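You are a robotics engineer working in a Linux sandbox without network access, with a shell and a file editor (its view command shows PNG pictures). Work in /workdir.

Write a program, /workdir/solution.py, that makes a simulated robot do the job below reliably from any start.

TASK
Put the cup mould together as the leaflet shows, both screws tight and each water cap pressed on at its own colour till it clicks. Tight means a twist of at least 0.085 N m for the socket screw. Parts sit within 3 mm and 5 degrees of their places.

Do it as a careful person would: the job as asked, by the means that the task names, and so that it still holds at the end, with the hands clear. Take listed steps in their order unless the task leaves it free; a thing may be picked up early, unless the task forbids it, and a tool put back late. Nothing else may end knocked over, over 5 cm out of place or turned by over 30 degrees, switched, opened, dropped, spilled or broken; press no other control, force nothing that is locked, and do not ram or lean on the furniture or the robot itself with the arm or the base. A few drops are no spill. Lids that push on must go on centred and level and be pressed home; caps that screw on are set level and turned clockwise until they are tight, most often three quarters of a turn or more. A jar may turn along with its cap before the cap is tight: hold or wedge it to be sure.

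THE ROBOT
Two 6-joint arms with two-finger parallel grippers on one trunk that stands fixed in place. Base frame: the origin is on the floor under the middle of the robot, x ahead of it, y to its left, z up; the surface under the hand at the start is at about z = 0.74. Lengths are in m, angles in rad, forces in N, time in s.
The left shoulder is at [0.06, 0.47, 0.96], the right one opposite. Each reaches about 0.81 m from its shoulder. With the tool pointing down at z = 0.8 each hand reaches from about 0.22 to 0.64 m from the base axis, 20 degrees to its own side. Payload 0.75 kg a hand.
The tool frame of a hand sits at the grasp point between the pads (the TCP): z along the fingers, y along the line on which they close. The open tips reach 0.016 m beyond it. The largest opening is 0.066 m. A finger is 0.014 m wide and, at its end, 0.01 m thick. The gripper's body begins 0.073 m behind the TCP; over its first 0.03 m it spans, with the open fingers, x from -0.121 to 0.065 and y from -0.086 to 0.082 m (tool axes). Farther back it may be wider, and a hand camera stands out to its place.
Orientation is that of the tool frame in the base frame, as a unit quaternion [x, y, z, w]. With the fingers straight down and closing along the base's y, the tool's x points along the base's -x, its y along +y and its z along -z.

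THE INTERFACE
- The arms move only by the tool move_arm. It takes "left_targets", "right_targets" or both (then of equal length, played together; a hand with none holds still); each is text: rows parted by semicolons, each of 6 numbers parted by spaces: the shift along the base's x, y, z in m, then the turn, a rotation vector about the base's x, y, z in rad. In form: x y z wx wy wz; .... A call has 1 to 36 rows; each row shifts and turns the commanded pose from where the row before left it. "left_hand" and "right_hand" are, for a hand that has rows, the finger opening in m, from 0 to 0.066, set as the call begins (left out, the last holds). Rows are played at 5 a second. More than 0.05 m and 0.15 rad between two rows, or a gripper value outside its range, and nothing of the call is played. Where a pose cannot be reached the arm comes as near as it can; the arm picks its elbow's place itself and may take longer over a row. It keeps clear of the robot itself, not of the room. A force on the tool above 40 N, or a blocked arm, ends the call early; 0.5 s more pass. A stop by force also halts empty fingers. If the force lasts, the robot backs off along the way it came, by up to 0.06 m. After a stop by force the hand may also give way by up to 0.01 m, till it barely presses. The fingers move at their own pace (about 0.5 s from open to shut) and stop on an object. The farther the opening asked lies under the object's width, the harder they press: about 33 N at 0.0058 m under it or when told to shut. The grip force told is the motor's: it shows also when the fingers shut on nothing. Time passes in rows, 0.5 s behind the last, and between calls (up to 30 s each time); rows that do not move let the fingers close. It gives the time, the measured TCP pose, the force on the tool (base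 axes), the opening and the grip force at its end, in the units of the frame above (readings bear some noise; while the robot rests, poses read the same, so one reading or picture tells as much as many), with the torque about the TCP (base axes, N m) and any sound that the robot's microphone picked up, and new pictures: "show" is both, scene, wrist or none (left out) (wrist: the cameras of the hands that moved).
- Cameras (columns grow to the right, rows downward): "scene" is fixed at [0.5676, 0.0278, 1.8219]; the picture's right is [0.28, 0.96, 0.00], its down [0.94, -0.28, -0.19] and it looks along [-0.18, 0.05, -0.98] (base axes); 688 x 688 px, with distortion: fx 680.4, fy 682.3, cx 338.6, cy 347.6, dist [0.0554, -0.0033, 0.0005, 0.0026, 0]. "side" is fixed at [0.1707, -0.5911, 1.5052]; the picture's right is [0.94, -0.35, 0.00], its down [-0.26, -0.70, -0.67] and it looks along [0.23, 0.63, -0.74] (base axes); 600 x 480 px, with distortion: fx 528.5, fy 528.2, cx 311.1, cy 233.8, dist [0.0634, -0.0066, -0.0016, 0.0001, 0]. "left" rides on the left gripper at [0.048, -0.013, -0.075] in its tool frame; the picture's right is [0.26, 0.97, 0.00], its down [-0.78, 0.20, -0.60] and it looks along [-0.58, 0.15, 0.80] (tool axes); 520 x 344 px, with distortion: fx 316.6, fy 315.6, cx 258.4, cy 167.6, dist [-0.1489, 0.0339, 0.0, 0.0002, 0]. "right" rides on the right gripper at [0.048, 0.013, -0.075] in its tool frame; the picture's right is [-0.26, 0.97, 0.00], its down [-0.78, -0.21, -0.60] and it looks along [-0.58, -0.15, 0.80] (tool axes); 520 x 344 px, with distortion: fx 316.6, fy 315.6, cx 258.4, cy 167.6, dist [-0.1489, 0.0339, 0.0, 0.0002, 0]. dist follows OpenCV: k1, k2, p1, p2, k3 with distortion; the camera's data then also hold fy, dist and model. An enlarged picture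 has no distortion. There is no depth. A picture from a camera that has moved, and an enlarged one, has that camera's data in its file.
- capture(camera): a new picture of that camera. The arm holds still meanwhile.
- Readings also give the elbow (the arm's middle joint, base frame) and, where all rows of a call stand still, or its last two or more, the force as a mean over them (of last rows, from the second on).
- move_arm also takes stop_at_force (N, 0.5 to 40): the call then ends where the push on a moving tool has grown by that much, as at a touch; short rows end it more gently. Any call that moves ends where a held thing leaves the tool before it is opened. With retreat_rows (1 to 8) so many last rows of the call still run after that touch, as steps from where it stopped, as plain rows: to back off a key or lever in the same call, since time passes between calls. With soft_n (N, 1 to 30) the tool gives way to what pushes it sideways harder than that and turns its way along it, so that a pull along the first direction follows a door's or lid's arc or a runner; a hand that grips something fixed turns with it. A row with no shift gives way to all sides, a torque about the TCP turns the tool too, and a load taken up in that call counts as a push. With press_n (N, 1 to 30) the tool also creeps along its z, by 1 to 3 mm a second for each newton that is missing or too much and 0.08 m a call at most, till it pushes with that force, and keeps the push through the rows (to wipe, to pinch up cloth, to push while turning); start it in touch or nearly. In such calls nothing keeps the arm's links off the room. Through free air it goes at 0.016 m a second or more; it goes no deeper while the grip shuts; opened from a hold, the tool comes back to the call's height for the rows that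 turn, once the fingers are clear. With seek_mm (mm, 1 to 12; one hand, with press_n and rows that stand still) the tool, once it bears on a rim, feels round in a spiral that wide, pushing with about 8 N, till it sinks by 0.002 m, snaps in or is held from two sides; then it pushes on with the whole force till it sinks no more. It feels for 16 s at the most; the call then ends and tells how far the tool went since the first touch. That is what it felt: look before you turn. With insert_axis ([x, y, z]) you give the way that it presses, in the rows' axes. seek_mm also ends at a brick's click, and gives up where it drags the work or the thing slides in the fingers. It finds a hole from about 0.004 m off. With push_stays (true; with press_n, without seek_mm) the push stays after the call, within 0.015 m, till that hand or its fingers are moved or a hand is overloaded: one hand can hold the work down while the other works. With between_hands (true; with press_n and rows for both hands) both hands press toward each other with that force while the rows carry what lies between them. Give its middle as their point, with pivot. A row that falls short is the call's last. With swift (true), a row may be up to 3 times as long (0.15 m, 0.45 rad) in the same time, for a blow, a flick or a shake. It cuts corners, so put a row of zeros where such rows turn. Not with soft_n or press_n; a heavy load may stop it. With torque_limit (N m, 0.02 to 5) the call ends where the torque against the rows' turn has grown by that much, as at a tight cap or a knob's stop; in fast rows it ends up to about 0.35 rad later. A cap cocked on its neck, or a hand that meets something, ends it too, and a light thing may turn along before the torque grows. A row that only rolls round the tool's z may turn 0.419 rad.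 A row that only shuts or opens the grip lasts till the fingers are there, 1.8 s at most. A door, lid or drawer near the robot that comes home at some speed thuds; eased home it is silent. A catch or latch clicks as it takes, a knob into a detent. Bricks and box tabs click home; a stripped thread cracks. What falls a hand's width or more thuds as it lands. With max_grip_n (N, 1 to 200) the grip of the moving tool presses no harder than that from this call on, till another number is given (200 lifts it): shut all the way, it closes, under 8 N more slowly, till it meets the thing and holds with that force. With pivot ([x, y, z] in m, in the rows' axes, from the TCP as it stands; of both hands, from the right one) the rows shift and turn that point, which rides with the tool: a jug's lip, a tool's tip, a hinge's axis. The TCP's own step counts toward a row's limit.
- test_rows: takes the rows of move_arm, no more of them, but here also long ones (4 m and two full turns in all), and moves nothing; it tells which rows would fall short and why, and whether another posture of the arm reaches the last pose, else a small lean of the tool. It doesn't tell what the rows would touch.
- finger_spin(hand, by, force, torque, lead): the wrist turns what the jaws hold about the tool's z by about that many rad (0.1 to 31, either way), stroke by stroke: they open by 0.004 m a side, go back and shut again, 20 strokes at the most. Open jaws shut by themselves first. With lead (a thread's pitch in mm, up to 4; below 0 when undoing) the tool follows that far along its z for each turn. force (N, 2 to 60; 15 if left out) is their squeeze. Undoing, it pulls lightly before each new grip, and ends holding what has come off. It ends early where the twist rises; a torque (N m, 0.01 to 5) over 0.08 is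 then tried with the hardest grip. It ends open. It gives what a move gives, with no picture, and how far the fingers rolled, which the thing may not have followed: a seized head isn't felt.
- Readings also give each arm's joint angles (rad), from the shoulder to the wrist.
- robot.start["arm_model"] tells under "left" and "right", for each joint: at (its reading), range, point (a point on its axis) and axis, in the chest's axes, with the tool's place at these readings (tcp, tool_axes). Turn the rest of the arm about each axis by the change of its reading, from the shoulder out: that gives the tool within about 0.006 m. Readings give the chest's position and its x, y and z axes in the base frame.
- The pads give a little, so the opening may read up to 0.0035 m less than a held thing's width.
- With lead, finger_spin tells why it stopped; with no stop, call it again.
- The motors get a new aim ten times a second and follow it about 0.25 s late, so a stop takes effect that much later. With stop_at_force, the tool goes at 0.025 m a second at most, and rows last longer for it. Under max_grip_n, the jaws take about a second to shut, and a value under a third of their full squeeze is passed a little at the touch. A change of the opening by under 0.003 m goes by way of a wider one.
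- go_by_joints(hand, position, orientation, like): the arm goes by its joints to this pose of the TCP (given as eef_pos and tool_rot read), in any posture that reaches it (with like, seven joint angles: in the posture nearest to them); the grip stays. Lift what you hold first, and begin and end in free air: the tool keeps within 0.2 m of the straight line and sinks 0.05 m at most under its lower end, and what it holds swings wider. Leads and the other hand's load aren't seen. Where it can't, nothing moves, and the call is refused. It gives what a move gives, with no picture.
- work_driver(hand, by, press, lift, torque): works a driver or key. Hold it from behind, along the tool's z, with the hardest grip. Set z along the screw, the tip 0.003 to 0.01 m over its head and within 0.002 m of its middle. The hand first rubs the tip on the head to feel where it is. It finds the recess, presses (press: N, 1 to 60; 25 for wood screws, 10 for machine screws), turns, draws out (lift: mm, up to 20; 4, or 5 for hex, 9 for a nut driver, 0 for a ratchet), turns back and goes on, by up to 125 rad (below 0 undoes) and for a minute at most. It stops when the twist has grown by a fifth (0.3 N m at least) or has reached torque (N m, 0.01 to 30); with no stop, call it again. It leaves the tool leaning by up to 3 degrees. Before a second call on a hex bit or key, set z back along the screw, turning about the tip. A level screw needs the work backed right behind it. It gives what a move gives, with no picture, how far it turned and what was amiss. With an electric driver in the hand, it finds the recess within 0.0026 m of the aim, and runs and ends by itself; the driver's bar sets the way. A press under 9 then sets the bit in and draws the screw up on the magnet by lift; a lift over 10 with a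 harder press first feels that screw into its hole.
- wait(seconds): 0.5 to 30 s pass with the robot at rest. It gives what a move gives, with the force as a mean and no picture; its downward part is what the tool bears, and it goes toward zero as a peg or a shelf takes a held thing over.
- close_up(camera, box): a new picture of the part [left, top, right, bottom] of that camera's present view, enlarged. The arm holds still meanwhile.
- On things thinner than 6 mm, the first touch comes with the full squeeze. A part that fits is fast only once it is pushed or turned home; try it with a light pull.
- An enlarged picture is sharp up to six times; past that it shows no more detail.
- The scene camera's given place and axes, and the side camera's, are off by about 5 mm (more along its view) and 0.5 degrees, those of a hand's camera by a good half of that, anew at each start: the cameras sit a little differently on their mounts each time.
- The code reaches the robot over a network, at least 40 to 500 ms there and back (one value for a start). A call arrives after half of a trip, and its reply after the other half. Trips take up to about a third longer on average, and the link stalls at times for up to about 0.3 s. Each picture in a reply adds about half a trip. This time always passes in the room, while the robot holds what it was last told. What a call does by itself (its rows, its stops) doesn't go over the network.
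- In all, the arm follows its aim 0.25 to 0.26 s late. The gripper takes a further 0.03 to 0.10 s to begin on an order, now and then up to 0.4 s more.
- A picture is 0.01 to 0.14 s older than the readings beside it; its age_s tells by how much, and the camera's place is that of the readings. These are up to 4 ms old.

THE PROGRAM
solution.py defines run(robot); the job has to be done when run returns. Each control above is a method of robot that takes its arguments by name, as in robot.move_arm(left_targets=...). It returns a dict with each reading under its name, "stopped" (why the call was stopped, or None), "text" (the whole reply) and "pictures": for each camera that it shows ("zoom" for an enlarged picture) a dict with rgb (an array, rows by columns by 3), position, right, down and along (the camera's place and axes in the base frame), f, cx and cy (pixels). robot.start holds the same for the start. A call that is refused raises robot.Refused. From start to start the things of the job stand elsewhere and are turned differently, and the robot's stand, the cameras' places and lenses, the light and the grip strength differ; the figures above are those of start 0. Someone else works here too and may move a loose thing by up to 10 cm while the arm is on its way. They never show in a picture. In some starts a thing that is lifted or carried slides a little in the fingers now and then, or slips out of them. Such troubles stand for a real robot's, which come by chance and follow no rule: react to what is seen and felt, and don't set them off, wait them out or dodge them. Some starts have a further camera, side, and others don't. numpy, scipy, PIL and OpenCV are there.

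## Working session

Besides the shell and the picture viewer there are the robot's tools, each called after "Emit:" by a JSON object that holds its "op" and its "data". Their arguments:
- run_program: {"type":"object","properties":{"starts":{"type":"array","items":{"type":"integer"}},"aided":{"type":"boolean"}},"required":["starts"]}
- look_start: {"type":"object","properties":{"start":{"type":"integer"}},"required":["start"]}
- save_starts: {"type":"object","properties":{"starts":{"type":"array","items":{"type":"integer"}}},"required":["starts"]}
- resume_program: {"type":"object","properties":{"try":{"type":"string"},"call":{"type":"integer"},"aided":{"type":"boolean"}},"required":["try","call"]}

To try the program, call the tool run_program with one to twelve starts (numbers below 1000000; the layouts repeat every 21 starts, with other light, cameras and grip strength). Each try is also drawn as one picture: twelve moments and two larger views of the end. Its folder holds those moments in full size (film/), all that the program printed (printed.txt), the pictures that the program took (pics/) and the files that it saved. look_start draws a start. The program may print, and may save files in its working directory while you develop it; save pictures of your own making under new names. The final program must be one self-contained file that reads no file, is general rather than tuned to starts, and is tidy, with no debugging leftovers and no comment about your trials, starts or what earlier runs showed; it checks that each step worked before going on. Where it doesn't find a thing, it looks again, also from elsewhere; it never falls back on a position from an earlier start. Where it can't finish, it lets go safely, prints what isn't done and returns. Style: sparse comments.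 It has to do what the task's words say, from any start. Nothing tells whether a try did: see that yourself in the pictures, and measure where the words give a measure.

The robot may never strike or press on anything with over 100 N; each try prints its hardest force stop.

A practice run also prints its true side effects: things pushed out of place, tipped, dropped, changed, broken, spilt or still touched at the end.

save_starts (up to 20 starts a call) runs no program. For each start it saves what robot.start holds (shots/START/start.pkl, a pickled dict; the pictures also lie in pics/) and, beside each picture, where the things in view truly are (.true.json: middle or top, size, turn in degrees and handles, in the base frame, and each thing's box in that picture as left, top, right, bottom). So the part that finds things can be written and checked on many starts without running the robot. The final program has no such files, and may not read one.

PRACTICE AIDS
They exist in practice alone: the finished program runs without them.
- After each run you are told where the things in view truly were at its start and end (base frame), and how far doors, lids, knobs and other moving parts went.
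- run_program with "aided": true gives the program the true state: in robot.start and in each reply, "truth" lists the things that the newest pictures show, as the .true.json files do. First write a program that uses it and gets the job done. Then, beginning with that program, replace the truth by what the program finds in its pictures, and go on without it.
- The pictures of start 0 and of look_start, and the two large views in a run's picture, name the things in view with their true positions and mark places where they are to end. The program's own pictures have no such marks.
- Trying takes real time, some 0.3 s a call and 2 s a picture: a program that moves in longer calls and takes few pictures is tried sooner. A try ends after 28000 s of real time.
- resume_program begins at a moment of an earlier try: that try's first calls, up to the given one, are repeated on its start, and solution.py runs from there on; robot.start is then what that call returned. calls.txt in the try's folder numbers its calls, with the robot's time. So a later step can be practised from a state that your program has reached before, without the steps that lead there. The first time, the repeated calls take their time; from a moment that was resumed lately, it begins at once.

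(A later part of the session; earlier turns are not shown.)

View /workdir/my/z.png

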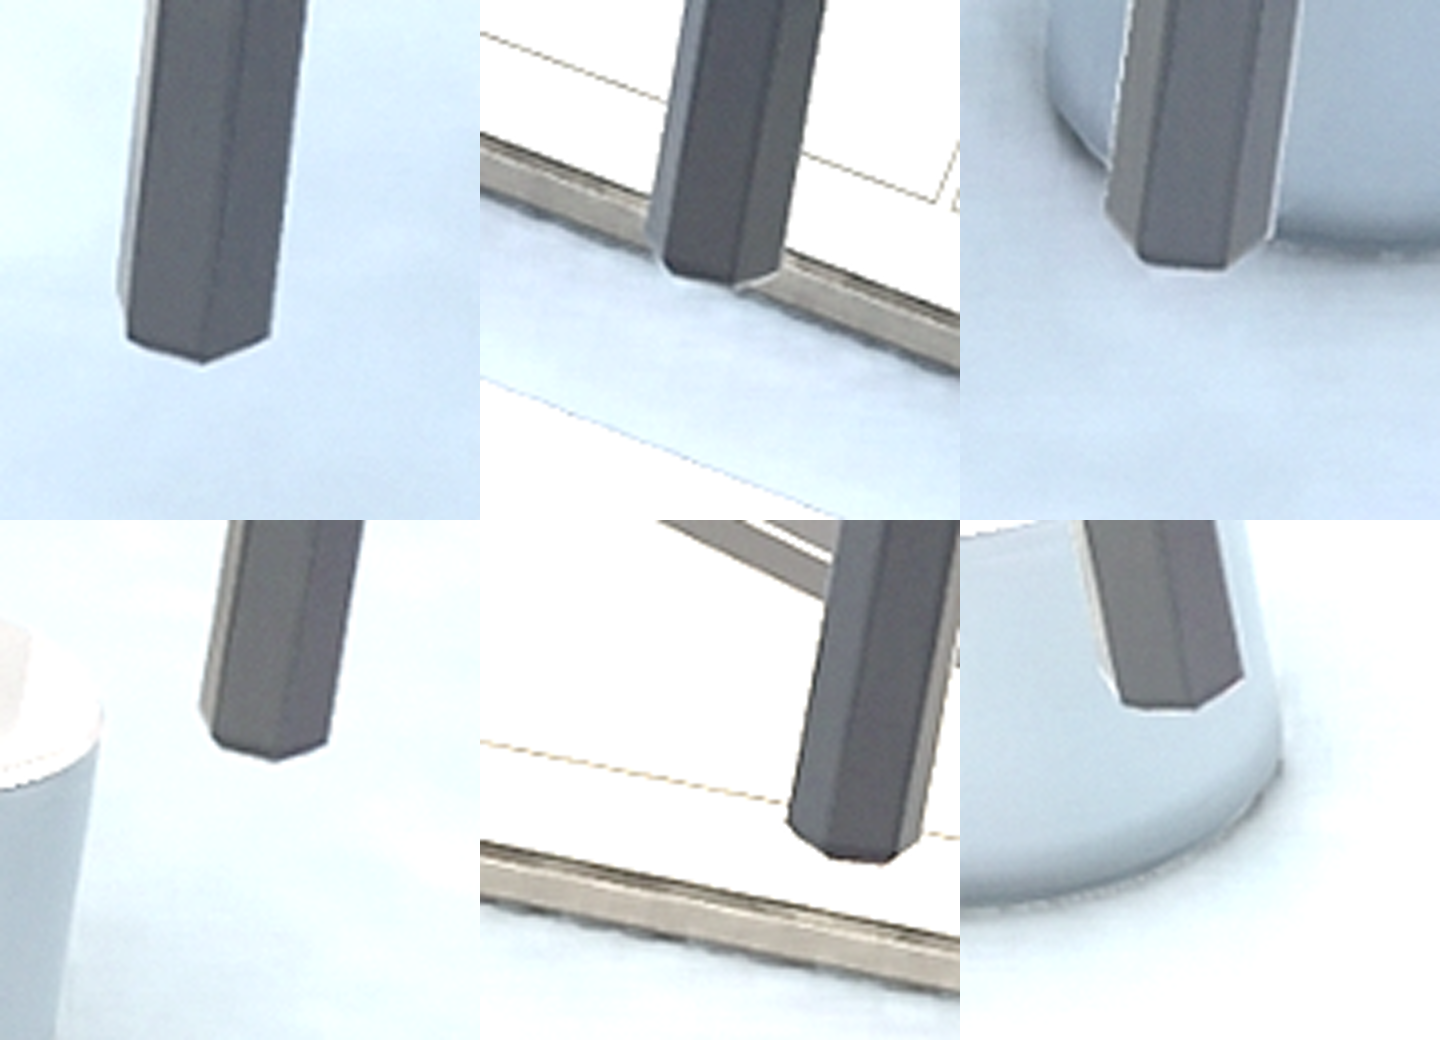

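View /workdir/my/y.png

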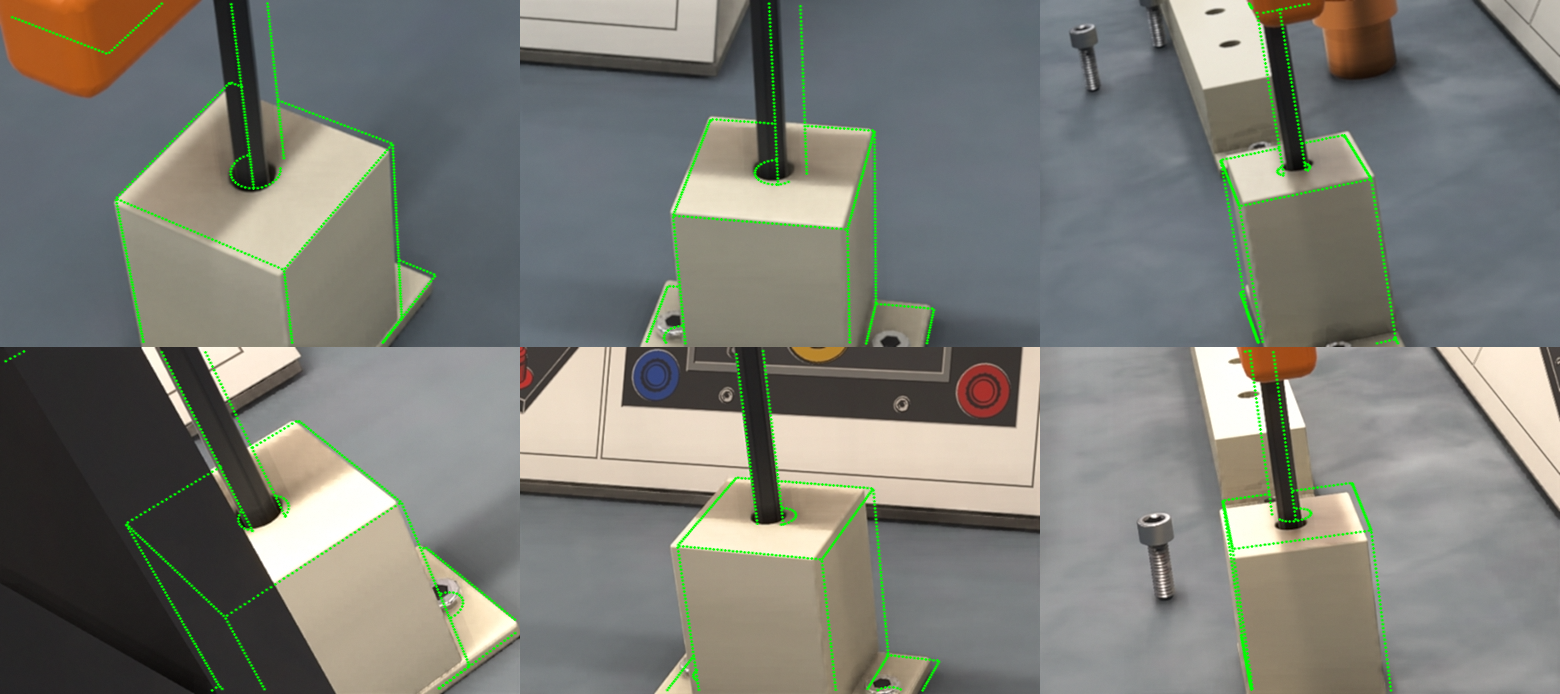

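```bash
cd /workdir && ls && ls src dev && wc -l src/*.py && cat src/parts.py
```

```text
dev
my
pics
runs
shots
solution.py
src
src_ctx4
src_ctx5
src_ctx6
src_ctx7
start0
dev:
L
a1.py
a2.py
a3.py
a4.py
a5.py
a6.py
build.py
dl.py
f1.py
g1.py
g2.py
g3.py
g4.py
g5.py
g6.py
g7.py
geo.py
h1.py
h10.py
h11.py
h2.py
h3.py
h4.py
h5.py
h6.py
h7.py
h8.py
h9.py
head.py
k1.py
k2.py
k3.py
k4.py
k5.py
k6.py
k7.py
k8.py
kin0.py
l1.py
l2.py
l3.py
l4.py
log.py
main.py
meas.py
memwatch.sh
mock.py
p1.py
p2.py
p3.py
p4.py
plot.py
s1.py
sheet.py
top.py
x_key1.py
x_nip.py
x_slip.py
x_tight.py

src:
arm.py
exp_common.py
exp_common2.py
find.py
fitter.py
job.py
kin.py
order.py
parts.py
plan.py
scout.py
shapes.py
vision.py
world.py
   371 src/arm.py
    31 src/exp_common.py
    33 src/exp_common2.py
   150 src/find.py
   224 src/fitter.py
   222 src/job.py
    98 src/kin.py
   221 src/order.py
    52 src/parts.py
   261 src/plan.py
   194 src/scout.py
   151 src/shapes.py
   181 src/vision.py
   264 src/world.py
  2453 total
SCREW_HOLE = (57, 17)
NIPPLE = (112, -36)
KEY, KEY_FOOT, HOLDER = 110, 6, 45
MASS = {"stripper": 0.15, "cavity": 0.4, "runner": 0.25}
SHEET = [(-210, 0, 10), (210, 0, 10), (210, 145, 267), (-210, 145, 267)]
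SHAPES = {
    "core": [Turned(solid((10.8, 0), (12, 1.2), (12, 20), (15, 20), (15, 30), (14, 30), (10.8, 52), (9, 54)))],
    "ring": [Turned([(16.5, 0), (17.9, 0), (19, 1.1), (19, 8.9), (17.9, 10), (16.5, 10), (15.4, 8.9), (15.4, 1.1),
                     (16.5, 0)])],
    "pillar": [Turned(solid((4.5, 0), (6, 1.5), (6, 68), (4.5, 70)))],
    "insert": [Turned(solid((17.7, 0), (19, 1.3), (19, 27.3), (18.5, 27.8), (9, 27.8), (9, 38), (7.5, 40)))],
    "screw": [Turned(solid((2.3, 0), (3, 0.7), (3, 18), (5, 18), (5, 23.5), (4.5, 24)), [(2.8, 24)])],
    "bush": [Turned(solid((4.9, 0), (6, 1.1), (6, 13.5), (12, 13.5), (12, 24.3), (10.8, 25.5)), [(2.9, 25.5)])],
    "collar": [Turned([(13.6, 0), (22.8, 0), (24, 1.2), (24, 10.8), (22.8, 12), (13.6, 12), (12.4, 10.8), (12.4, 1.2),
                       (13.6, 0)])],
    **dict.fromkeys(("red cap", "blue cap"), [Turned(solid((10.9, 0), (10.9, 17.5), (9.5, 17.5), (9.5, 23.6), (6.5, 27)))]),
    "stripper": [slab(170, 52, 0, 10, pair(72, 0, 13.5) + pair(30, 0, 39.6))],
    "cavity": [slab(170, 52, 0, 28, pair(72, 0, 12.9) + pair(30, 0, 38.4) + pair(*SCREW_HOLE, 5.8))],
    "runner": [slab(170, 52, 0, 14, pair(72, 0, 12.8) + pair(30, 0, 19.3) + pair(*SCREW_HOLE, 6.7) + [(0, 0, 12.4)])],
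    "base": [slab(180, 64, 12, 32, pair(72, 0, 12.4) + pair(30, 0, 24.4), foot=False),
             bevelled(269.6, 115.8, 0, 12.15, 1.1, [(s * NIPPLE[0], NIPPLE[1], 33.9) for s in (1, -1)]),
             *[Turned(solid((4.45, 12), (4.45, 27), (3.4, 28)), at=(s * NIPPLE[0], NIPPLE[1], 0)) for s in (1, -1)],
             *[Turned(solid((4.55, 13.9), (2, 14)), at=(s * x, y, 0)) for s in (1, -1)
               for x, y in ((120, 44), (60, -47))]],
    "rack": [slab(230, 28, 2.5, 26, [(-100, 0, 13.8), (-55, 0, 13.8), (-10, 0, 13.6), (35, 0, 7.2), (75, 0, 7.2)],
                  foot=False), slab(254, 28, 0, 2.5, foot=False)],
    "holder": [slab(32, 32, 3, HOLDER, [(0, 0, 8)]), slab(56, 32, 0, 3, marks=pair(21.4, 0, 7), foot=False)],
    "key": [bevelled(80, 16, KEY - 18, KEY, 2), Turned(solid((2.7, 0), (2.7, KEY - 18)))],
    "leaflet": [Hull(SHEET + [(x, 150, 0) for x, _, _ in SHEET[:2]] + [(x, -4, 0) for x, _, _ in SHEET[:2]],
                     sides(SHEET))],
}
HEXAGON = [(2.95 * np.cos(a), 2.95 * np.sin(a), z) for z in (24, 23.9) for a in np.arange(6) * np.pi / 3]
SOCKET = [Hull(HEXAGON, [(HEXAGON[k], HEXAGON[(k + 1) % 6]) for k in range(6)])]


def fingers(opening, margin=0.0):
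    """Both fingers in the tool frame; with a margin they only serve to hide things."""
    out = []
    for s in (1, -1):
        def rim(x0, x1, y0, y1, z):
            corners = ((x1 + margin, y0 - margin), (x0 - margin, y0 - margin), (x0 - margin, y1 + margin),
                       (x1 + margin, y1 + margin))
            return [np.array((x, s * (opening / MM / 2 + y), z)) for x, y in corners]
        tip, mid = rim(-0.9, 9.1, 0, 1.3, 15.3 + margin), rim(-19, 19.6, 4.7, 24.7, -38)
        lines = [(a, a + (b - a) * k) for a, b, k in zip(tip, mid, (0.8, 1, 0.1, 0.6))] + [tip[:2]]
        out.append(Hull(tip + mid, lines))
        if margin:
            out.append(Hull(mid + rim(-25, 26, 5.5, 24, -44) + rim(-28, 29, 6, 24, -50) + rim(-28, 29, 6, 24, -58)
                            + rim(-22, 22, 6, 26, -75)))
    return out
```

```bash
cd /workdir && cat src/shapes.py src/vision.py dev/geo.py dev/dl.py
```

```text
MM = 0.001
TABLE = 0.74


def circle(r, z, step, centre=(0, 0)):
    a = np.linspace(0, 2 * np.pi, max(12, int(2 * np.pi * r / step)), endpoint=False)
    c, s = np.cos(a), np.sin(a)
    return np.c_[centre[0] + r * c, centre[1] + r * s, z + 0 * a, -s, c, 0 * a]


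def segment(a, b, step):
    a, b = np.asarray(a, float), np.asarray(b, float)
    length = np.linalg.norm(b - a)
    n = max(1, int(length / step))
    t = (np.arange(n) + 0.5)[:, None] / n
    return np.c_[a + t * (b - a), np.tile((b - a) / length, (n, 1))]


class Turned:
    """A body of revolution: its profile as (radius, height) in mm, and circles drawn on it."""

    def __init__(self, profile, marks=(), at=(0, 0, 0)):
        self.profile = np.array(profile, float) * MM
        self.marks = np.array(marks, float).reshape(-1, 2) * MM
        self.at = np.array(at, float) * MM
        r, z = self.profile[:, 0].max(), self.profile[:, 1]
        self.lo, self.hi = self.at + [-r, -r, z.min()], self.at + [r, r, z.max()]
        a, b = self.profile[:-1], self.profile[1:]
        rims = np.vstack([np.linspace(p, q, 1 + int(abs(q[1] - p[1]) / 0.004), endpoint=False) for p, q in zip(a, b)])
        self.skin = np.vstack([circle(r, z, 0.006)[:, :3] for r, z in rims]) + self.at
        d = (b - a) / np.linalg.norm(b - a, axis=1)[:, None]
        inward = 0.12 * MM * np.c_[-d[:, 1], d[:, 0]]
        self.walls = a + inward + 0.12 * MM * d, b + inward - 0.12 * MM * d

    def curves(self, eye, step):
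        eye = eye - self.at
        rims = np.vstack([self.profile[:-1], self.marks])
        out = [circle(r, z, step) for r, z in rims if r > 0]
        rho, phi = np.hypot(eye[0], eye[1]), np.arctan2(eye[1], eye[0])
        for (r0, z0), (r1, z1) in zip(self.profile[:-1], self.profile[1:]):
            if z1 - z0 < 2.5 * MM:
                continue
            c = (r0 + (r1 - r0) * (eye[2] - z0) / (z1 - z0)) / (rho + 1e-9)
            for a in (phi + np.arccos(c), phi - np.arccos(c)) if abs(c) < 1 else ():
                u = np.array([np.cos(a), np.sin(a), 0])
                out.append(segment(r0 * u + z0 * UP, r1 * u + z1 * UP, step))
        return [c + np.r_[self.at, 0, 0, 0] for c in out]

    def rests(self):
        """The poses in which it can come to rest on the plane z = 0, other than on its foot; each is about its middle."""
        r, z = self.profile.T
        weights = np.diff(z) * (r[1:] ** 2 + r[:-1] ** 2)
        centre = np.array([0, weights @ (z[1:] + z[:-1]) / 2 / weights.sum()])
        hull, out = ConvexHull(np.r_[self.profile, self.profile * (-1, 1)]), []
        for ends, (nx, nz, offset) in zip(hull.points[hull.simplices], hull.equations):
            if nx > -1e-6 and nz > -0.9 and ((ends - centre) @ (nz, -nx)).prod() < 0:
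                R = ry(np.arctan2(nx, -nz))
                out.append(pose(R, (-R[0, 2] * centre[1], 0, -offset)))
        return out

    def gap(self, P):
        """About how far the points lie outside it, hollows and undercuts counted as filled."""
        P = P - self.at
        r, z = np.hypot(P[:, 0], P[:, 1]), P[:, 2]
        steps = self.profile[self.profile[:, 0] > 0]
        return np.maximum(np.maximum(r - steps[:, :1], z - steps[:, 1:]).min(0), steps[0, 1] - z)

    def hides(self, P, eye):
        P, D = P - self.at, eye - P
        a, b = self.walls
        dz = np.where(np.abs(D[:, 2:]) < 1e-9, 1e-9, D[:, 2:])
        t0, t1 = (a[:, 1] - P[:, 2:]) / dz, (b[:, 1] - a[:, 1]) / dz
        x0, y0 = P[:, :1] + t0 * D[:, :1], P[:, 1:2] + t0 * D[:, 1:2]
        x1, y1, dr = t1 * D[:, :1], t1 * D[:, 1:2], b[:, 0] - a[:, 0]
        A = x1 * x1 + y1 * y1 - dr * dr + 1e-18
        B = x0 * x1 + y0 * y1 - a[:, 0] * dr
        disc = B * B - A * (x0 * x0 + y0 * y0 - a[:, 0] ** 2)
        hit = np.zeros(len(P), bool)
        for sign in (1, -1):
            s = (-B + sign * np.sqrt(np.abs(disc))) / A
            t = t0 + s * t1
            hit |= ((disc > 0) & (s >= 0) & (s <= 1) & (t > 0) & (t < 1)).any(1)
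        return hit


class Hull:
    """A convex body given by its corners in mm, with the edges that show and upright holes (x, y, diameter)."""

    def __init__(self, corners, lines=(), holes=(), marks=(), rounded=False):
        corners = np.array(corners, float) * MM
        self.planes = np.unique(ConvexHull(corners).equations.round(9), axis=0)
        self.lo, self.hi = corners.min(0), corners.max(0)
        self.skin = np.vstack([segment(a, b, 0.006)[:, :3] for a, b in combinations(corners[:8], 2)])
        self.lines = np.array(lines, float).reshape(-1, 2, 3) * MM
        self.holes = np.array(holes, float).reshape(-1, 3) * MM
        self.marks = np.array(marks, float).reshape(-1, 3) * MM
        self.rounded = rounded

    def curves(self, eye, step):
        lines = self.lines
        if self.rounded:
            faces = np.abs(lines.mean(1) @ self.planes[:, :3].T + self.planes[:, 3]) < 1e-7
            front = self.planes @ np.r_[eye, 1] > 0
            lines = lines[(faces & front).any(1) & (faces & ~front).any(1)]
        out = [segment(a, b, step) for a, b in lines]
        return out + [circle(d / 2, self.hi[2], step, (x, y)) for x, y, d in np.vstack([self.holes, self.marks])]

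    def gap(self, P):
        return (self.planes[:, :3] @ P.T + self.planes[:, 3:]).max(0)

    def hides(self, P, eye):
        D = eye - P
        depth, rate = P @ self.planes[:, :3].T + self.planes[:, 3] + 0.15 * MM, D @ self.planes[:, :3].T
        t = -depth / np.where(np.abs(rate) < 1e-12, 1e-12, rate)
        t0 = np.maximum(np.where(rate < 0, t, 0).max(1), 0)
        t1 = np.minimum(np.where(rate >= 0, t, 1).min(1), 1)
        hit = t0 < t1
        A, B = (P + t0[:, None] * D)[:, :2], (P + t1[:, None] * D)[:, :2]
        for x, y, d in self.holes:
            hit &= np.maximum(np.hypot(*(A - (x, y)).T), np.hypot(*(B - (x, y)).T)) > d / 2 + 0.15 * MM
        return hit


def frame(length, width, z, at=(0, 0)):
    return [(at[0] + sx * length / 2, at[1] + sy * width / 2, z) for sx, sy in ((1, 1), (-1, 1), (-1, -1), (1, -1))]


def sides(corners):
    return [(corners[i - 1], corners[i]) for i in range(4)]


def slab(length, width, z0, z1, holes=(), marks=(), at=(0, 0), foot=True):
    top, bottom = frame(length, width, z1, at), frame(length, width, z0, at)
    return Hull(top + bottom, sides(top) + (sides(bottom) + list(zip(top, bottom)) if foot else []), holes, marks)


def bevelled(length, width, z0, z1, bevel, marks=()):
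    """A slab with rounded edges, which show only where they bound it."""
    rims = [frame(length - 2 * b, width - 2 * b, z)
            for b, z in ((bevel, z0), (0, z0 + bevel), (0, z1 - bevel), (bevel, z1))]
    return Hull(sum(rims, []), sum(map(sides, rims), []), (), marks, rounded=True)


def pair(x, y, d):
    return [(x, y, d), (-x, -y, d)]


def solid(*profile):
    return [(0, profile[0][1]), *profile, (0, profile[-1][1])]
class View:
    """A picture with its lens; T is the camera's pose in the base frame."""

    def __init__(self, picture):
        self.rgb = picture["rgb"]
        self.h, self.w = self.rgb.shape[:2]
        self.light = cv2.GaussianBlur(self.rgb.astype(np.float32) ** 2 / 256, (0, 0), 0.6)
        self.img = np.sqrt(np.sqrt(self.light) + 0.5) * 64
        self.f = np.array([picture["f"], picture.get("fy", picture["f"])])
        self.c = np.array([picture["cx"], picture["cy"]])
        self.dist = picture.get("dist", np.zeros(5))
        axes = np.c_[picture["right"], picture["down"], picture["along"]]
        self.T = pose(Rotation.from_matrix(axes).as_matrix(), picture["position"])
        self.cache = {}
        self.white = np.ones(3)

    def pixels(self, X):
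        """Pixels of points given in the camera's own frame."""
        xy = X[..., :2] / np.maximum(X[..., 2:], 1e-4)
        x, y = xy[..., :1], xy[..., 1:]
        r2 = np.minimum(x * x + y * y, 2.0)
        k1, k2, p1, p2 = self.dist[:4]
        shear = np.concatenate([2 * p1 * x * y + p2 * (r2 + 2 * x * x), p1 * (r2 + 2 * y * y) + 2 * p2 * x * y], -1)
        return (xy * (1 + k1 * r2 + k2 * r2 * r2) + shear) * self.f + self.c

    def project(self, X):
        return self.pixels(apply(inv(self.T), X))

    def within(self, uv, margin=3):
        return ((uv > margin) & (uv < (self.w - 1 - margin, self.h - 1 - margin))).all(-1)

    def sample(self, uv, img=None):
        uv = uv.astype(np.float32)
        return cv2.remap(self.img if img is None else img, uv[..., 0], uv[..., 1], cv2.INTER_LINEAR,
                         borderMode=cv2.BORDER_REPLICATE)

    def ridges(self, slack):
        """Per edge direction, how clear an edge lies within about slack pixels."""
        if slack not in self.cache:
            self.cache[slack] = ridge_maps(self.img, slack)
        return self.cache[slack]


def ridge_maps(img, slack):
    gx, gy = cv2.Sobel(img, -1, 1, 0) / 8, cv2.Sobel(img, -1, 0, 1) / 8
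    xx, xy, yy = (gx * gx).sum(2), (gx * gy).sum(2), (gy * gy).sum(2)
    disc = cv2.getStructuringElement(cv2.MORPH_ELLIPSE, (2 * (slack // 2) + 1,) * 2)
    maps = []
    for a in np.arange(8) * np.pi / 8:
        c, s = np.float32(np.cos(a)), np.float32(np.sin(a))
        across = np.maximum(xx * c * c + 2 * xy * c * s + yy * s * s, 0)
        g = np.maximum(np.sqrt(across) - 2 * np.sqrt(np.maximum(xx + yy - across, 0)) - 0.7, 0)
        maps.append(cv2.GaussianBlur(cv2.dilate(g / (g + 4), disc), (0, 0), 0.3 + 0.4 * slack))
    return np.array(maps)


def direction_bins(n):
    return np.round(np.arctan2(n[..., 1], n[..., 0]) * 8 / np.pi).astype(int) % 8


def hidden(X, eye, bodies):
    """Which of the points X the bodies, (solids, pose) pairs, hide from the eye."""
    out = np.zeros(len(X), bool)
    D = eye - X
    for solids, T in bodies:
        back = inv(T)
        for s in solids:
            C = apply(T, (s.lo + s.hi) / 2) - X
            t = np.clip((C * D).sum(1) / (D * D).sum(1), 0, 1)
            near = ~out & (((C - t[:, None] * D) ** 2).sum(1) < ((s.hi - s.lo) ** 2).sum() / 4)
            if near.any():
                out[near] = s.hides(apply(back, X[near]), apply(back, eye))
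    return out


def outline(view, solids, T, others=(), spacing=4.0, margin=3):
    """Points and directions, in the body's own frame, of the edges that the camera sees."""
    eye = view.T[:3, 3]
    own = apply(inv(T), eye)
    E = np.vstack([c for s in solids
                   for c in s.curves(own, spacing * np.linalg.norm(own - (s.lo + s.hi) / 2) / view.f[0])])
    X = apply(T, E[:, :3])
    seen = view.within(view.project(X), margin) & (apply(inv(view.T), X)[:, 2] > 0.01)
    seen[seen] = ~hidden(X[seen], eye, [(solids, T), *others])
    return E[seen]


def pixels_and_normals(view, E, T):
    C = inv(view.T) @ T
    uv = view.pixels(apply(C, E[:, :3]))
    d = view.pixels(apply(C, E[:, :3] + 1e-4 * E[:, 3:])) - uv
    d /= np.linalg.norm(d, axis=1)[:, None] + 1e-12
    return uv, np.c_[-d[:, 1], d[:, 0]]


def nearest_edges(view, uv, n, reach):
    """Signed distance to the likeliest edge from each point, and how clear that edge is (0 to 1)."""
    s = np.arange(-2 * reach - 2, 2 * reach + 3) / 2
    line = uv[:, None] + s[None, :, None] * n[:, None]
    t = 1.5 * np.c_[n[:, 1], -n[:, 0]][:, None]
    left, middle, right = (view.sample(line + k * t, view.light) for k in (-1, 0, 1))
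    mean = (left + middle + right) / 3
    across = np.linalg.norm(mean[:, 2:] - mean[:, :-2], axis=2)
    g = np.maximum(across - np.linalg.norm(right - left, axis=2)[:, 1:-1] / 3, 0)
    s, peak = s[2:-2], g[:, 1:-1]
    contrast = peak * 16 / (mean[:, 2:-2].mean(2) + 1) ** 0.75
    clear = contrast / (contrast + 8)
    merit = np.where((peak >= g[:, :-2]) & (peak > g[:, 2:]) & (contrast > 2), clear, 0)
    merit = merit * np.exp(-(s / (0.8 * reach)) ** 2)
    i, k = np.arange(len(uv)), merit.argmax(1)
    a, b, c = g[i, k], g[i, k + 1], g[i, k + 2]
    fine = np.clip(0.5 * (a - c) / np.minimum(a - 2 * b + c, -1e-6), -0.5, 0.5)
    return s[k] + fine / 2, np.where(merit[i, k] > 0, clear[i, k], 0)


def shift_scores(view, E, T, shifts, slack):
    """How well the outline lies on edges for each of the shifts (base axes)."""
    bins = direction_bins(pixels_and_normals(view, E, T)[1])
    X, maps = apply(inv(view.T) @ T, E[:, :3]), view.ridges(slack)
    scores = []
    for part in np.array_split(shifts @ view.T[:3, :3], 1 + len(shifts) * len(E) // 300000):
        uv = view.pixels((X + part[:, None]).astype(np.float32))
        u, v = np.clip(uv + 0.5, 0, (view.w - 1, view.h - 1)).astype(int).transpose(2, 0, 1)
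        scores.append((maps[bins, v, u] * view.within(uv, 0)).mean(1))
    return np.concatenate(scores)


def grid(*axes):
    """All combinations of offsets; each axis is (direction, half range, step)."""
    values = [np.arange(-int(half / step), int(half / step) + 1) * step for _, half, step in axes]
    return np.stack(np.meshgrid(*values), -1).reshape(-1, len(axes)) @ np.array([a[0] for a in axes])


def motion(x, pivot):
    R = rot(x[3:])
    return pose(R, pivot + x[:3] - R @ pivot)


def small_motion(D, point):
    return np.r_[apply(D, point) - point, rotvec(D[:3, :3])]


def scene_outline(view, bodies, fixed, spacing):
    """The seen edges of all bodies, in the base frame."""
    out = [np.zeros((0, 6))]
    for i, (solids, T) in enumerate(bodies):
        E = outline(view, solids, T, [*bodies[:i], *bodies[i + 1:], *fixed], spacing)
        out.append(np.c_[apply(T, E[:, :3]), E[:, 3:] @ T[:3, :3].T])
    return np.vstack(out)


def align(view, bodies, fixed, pivot, spread, reaches=(6, 4, 3, 2, 2), start=np.zeros(6), spacing=3.0):
    """Moves the bodies as one till their edges lie on the picture's.

    spread is the prior: six deviations (shift, turn about the pivot), or a matrix whose columns are
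    the likely errors. Gives the motion, the share of edges found, and the motion's covariance."""
    B = np.diag(spread) if np.ndim(spread) == 1 else spread
    u = np.linalg.lstsq(B, start, rcond=None)[0]
    share, H, E = 0.0, np.eye(B.shape[1]), None
    for k, reach in enumerate(reaches):
        D = motion(B @ u, pivot)
        if E is None or k == len(reaches) - 2:
            E = scene_outline(view, [(s, D @ T) for s, T in bodies], fixed, spacing)
            E = np.c_[apply(inv(D), E[:, :3]), E[:, 3:] @ D[:3, :3]]
        if len(E) < 8:
            break
        uv, n = pixels_and_normals(view, E, D)
        d, w = nearest_edges(view, uv, n, reach)
        X, eps = apply(D, E[:, :3]), 1e-5
        slope = np.stack([((view.project(X + e * eps) - uv) * n).sum(1) / eps for e in np.eye(3)], 1)
        J = np.c_[slope, np.cross(X - apply(D, pivot), slope)] @ B
        step = np.zeros_like(u)
        for _ in range(5):
            weight = w / (1 + ((d - J @ step) / (0.1 + reach / 4)) ** 2)
            H = (J.T * weight) @ J + np.eye(len(u))
            step = np.linalg.solve(H, J.T @ (weight * d) - u)
        u = u + step
        share = np.mean((w > 0.25) & (np.abs(d - J @ step) < 0.9))
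    return motion(B @ u, pivot), share, B @ np.linalg.inv(H) @ B.T


import pickle,sys
exec(''.join(open(f).read() for f in ('dev/head.py','src/kin.py','src/shapes.py','src/parts.py','src/vision.py','src/find.py','src/world.py','dev/log.py','src/arm.py','src/plan.py','src/order.py')))
np.set_printoptions(precision=4,suppress=True,linewidth=160)
def fitgen(view,solids,T,basis,others=(),reaches=(12,8,5,3,2,2,2)):
    for reach in reaches:
        E=outline(view,solids,T,others,3); uv,n=pixels_and_normals(view,E,T); d,w=nearest_edges(view,uv,n,reach)
        def mv(x): return pose(rot(x[3:])@T[:3,:3],T[:3,3]+x[:3])
        J=np.stack([((pixels_and_normals(view,E,mv(np.eye(6)[b]*1e-5))[0]-uv)*n).sum(1)/1e-5 for b in basis],1)
        x=np.zeros(len(basis))
        for it in range(5):
            ww=w/(1+((d-J@x)/(reach/4))**2); x=np.linalg.lstsq(J*np.sqrt(ww)[:,None],d*np.sqrt(ww),rcond=None)[0]
        X=np.zeros(6); X[list(basis)]=x; T=mv(X)
    return T
def coarse(view,solids,T,R=60,others=()):
    E=outline(view,solids,T,others,4); uv,n=pixels_and_normals(view,E,T)
    gx=cv2.Sobel(view.img,-1,1,0)/8; gy=cv2.Sobel(view.img,-1,0,1)/8
    S=np.zeros((2*R+1,2*R+1)); maps={}
    for (u,v),m in zip(uv.round().astype(int),n):
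        b=int(round(np.arctan2(m[1],m[0])/np.pi*8))%8
        if b not in maps:
            c,s=np.cos(b*np.pi/8),np.sin(b*np.pi/8); r=np.maximum(np.linalg.norm(gx*c+gy*s,axis=2)-np.linalg.norm(gx*s-gy*c,axis=2),0)
            maps[b]=np.pad(cv2.GaussianBlur(r/(r+6),(0,0),1.5),R)
        S+=maps[b][v:v+2*R+1,u:u+2*R+1]
    j,i=np.unravel_index(S.argmax(),S.shape)
    return np.array([i-R,j-R])
def shift_plane(view,T,duv):
    p=T[:3,3]; J=np.stack([(view.project(p+e*1e-4)-view.project(p))/1e-4 for e in np.eye(3)[:2]],1)
    return pose(T[:3,:3],p+np.r_[np.linalg.solve(J,duv),0])
def draw(view,items,scale=1,crop=None,others=()):
    im=cv2.resize(view.rgb,None,fx=scale,fy=scale,interpolation=cv2.INTER_CUBIC)
    for k,(solids,T) in enumerate(items):
        E=outline(view,solids,T,[b for j,b in enumerate(items) if j!=k]+list(others),4/scale); uv=pixels_and_normals(view,E,T)[0]
        for u,v in (uv+.5)*scale-.5: cv2.circle(im,(int(u*16),int(v*16)),12,(0,255,0),-1,cv2.LINE_AA,4)
    if crop is not None:
        (u,v),h=crop; u,v=int(u*scale),int(v*scale); im=np.pad(im,((h,h),(h,h),(0,0)))[v:v+2*h,u:u+2*h]
    return im
NAME={'copper core':'core','brass stripper ring':'ring','guide pillar':'pillar','steel cavity insert':'insert','socket screw':'screw','sprue bush':'bush','wide locating ring':'collar','blue water cap':'blue cap','blue stripper plate':'stripper','thick cavity plate':'cavity','black runner plate':'runner'}
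def dimfit(build,p0,obs,prior=1.0,reaches=(10,8,6,5,4,3,3,2,2),verbose=True):
    """obs: list of [view,T,sigma6,others]"""
    names=list(p0); x=np.array([p0[k] for k in names],float); x0=x.copy(); T0=[o[1].copy() for o in obs]
    acc=[np.zeros(6) for o in obs]
    for reach in reaches:
        rows=[];res=[];ws=[]
        for k,o in enumerate(obs):
            view,T,sig=o[:3]; others=o[3] if len(o)>3 else []
            own=apply(inv(T),view.T[:3,3]); S=build(**dict(zip(names,x)))
            steps=[3*np.linalg.norm(own-(s.lo+s.hi)/2)/view.f[0] for s in S]
            def allc(x): return np.vstack([c for s,st in zip(build(**dict(zip(names,x))),steps) for c in s.curves(own,st)])
            E=allc(x); X=apply(T,E[:,:3]); seen=view.within(view.project(X))&~hidden(X,view.T[:3,3],[(S,T),*others])
            E=E[seen]; uv,n=pixels_and_normals(view,E,T); d,w=nearest_edges(view,uv,n,reach)
            J=np.zeros((len(E),len(x)+6*len(obs)))
            for i in range(len(x)):
                for eps in (1e-4,-1e-4):
                    xx=x.copy(); xx[i]+=eps; E2=allc(xx)
                    if len(E2)==len(seen): break
                J[:,i]=((pixels_and_normals(view,E2[seen],T)[0]-uv)*n).sum(1)/eps
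            for b in range(6):
                e=np.eye(6)[b]*1e-6
                J[:,len(x)+6*k+b]=((pixels_and_normals(view,E,pose(rot(e[3:])@T[:3,:3],T[:3,3]+e[:3]))[0]-uv)*n).sum(1)/1e-6
            rows.append(J);res.append(d);ws.append(w)
        J=np.vstack(rows);d=np.concatenate(res);w=np.concatenate(ws)
        sig=np.r_[np.ones(len(x))*prior,np.concatenate([o[2] for o in obs])]; off=np.r_[x-x0,np.concatenate(acc)]
        u=np.zeros(J.shape[1])
        for it in range(6):
            ww=w/(1+((d-J@u)/(reach/4))**2)
            H=(J*ww[:,None]).T@J+np.diag(1/sig**2); u=np.linalg.solve(H,J.T@(ww*d)-off/sig**2)
        x=x+u[:len(x)]
        for k,o in enumerate(obs):
            e=u[len(x)+6*k:][:6]; acc[k]+=e; o[1]=pose(rot(e[3:])@o[1][:3,:3],o[1][:3,3]+e[:3])
    sd=np.sqrt(np.diag(np.linalg.inv(H)))
    if verbose: print(' '.join(f'{k}={v:.2f}({s:.2f})' for k,v,s in zip(names,x,sd)),'rms',np.sqrt((ww*(d-J@u)**2).sum()/ww.sum()).round(2))
    return dict(zip(names,x))
SIG=np.array([.02,.02,.006,.01,.01,.05])
def toolT(r,side): return pose(Rotation.from_quat(r[side+'_tool_rot']).as_matrix(),r[side+'_eef_pos'])
import json,glob
def truth(i):
    seen={}
    for f in glob.glob(f'shots/{i%21}/pics/*.true.json'):
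        for x in json.load(open(f))['things']: seen[(x['name'],tuple(x['centre']))]=x
    return [(NAME[x['name']],pose(rz(np.radians(x['yaw'])),[*x['centre'][:2],x['foot_top_z'][0]])) for x in seen.values()]
class FakeWorld(World):
    def __init__(s,d): World.__init__(s,None); s.d=d
    def mk(s,p,camera,white=None):
        v=View(p); v.T=s.corrections.get(camera,np.eye(4))@v.T; v.white=table_colour(v) if white is None else white; return v
    def picture(s,camera,box=None,white=None): return s.mk(s.d[camera],camera)
    def mould_view(s,camera,whole,base): return s.mk(s.d['mould'],camera,whole.white)
    def tiles(s,camera,whole): return [s.mk(t,camera,whole.white) for t in s.d['tiles']]
def true_base(i):
    pl=max((T for k,T in truth(i) if k=='pillar'),key=lambda T:T[1,3]); return pose(rz(-np.pi/2),[pl[0,3]-.137,pl[1,3]-.1,.74])
def compare(w,i):
    D=true_base(i)@inv(w.one('base').T); txt=[]
    for k,T in truth(i):
        c=[np.linalg.norm((D@t.T-T)[:3,3])*1e3 for t in w.things if t.kind==k]
        if not c or min(c)>1.2: txt.append(f'{k}:{min(c+[999]):.1f}')
    return txt
exec(open('dev/geo.py').read())
def unflat(x):
    if isinstance(x,dict) and 'rgb' in x:
        T=x['T']; v=View(dict(rgb=x['rgb'],f=x['f'][0],fy=x['f'][1],cx=x['c'][0],cy=x['c'][1],dist=x['dist'],right=T[:3,0],down=T[:3,1],along=T[:3,2],position=T[:3,3])); return v
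    return x
def data(run): return [[unflat(x) for x in d] for d in pickle.load(open(f'runs/{run}/data.pkl','rb'))]
def show(ims,cols,path='my/z.png'):
    H,W=max(i.shape[0] for i in ims),max(i.shape[1] for i in ims)
    ims=[np.pad(i,((0,H-i.shape[0]),(0,W-i.shape[1]),(0,0))) for i in ims]
    while len(ims)%cols: ims.append(ims[0]*0)
    cv2.imwrite(path,np.vstack([np.hstack(ims[i:i+cols]) for i in range(0,len(ims),cols)])[...,::-1])
```

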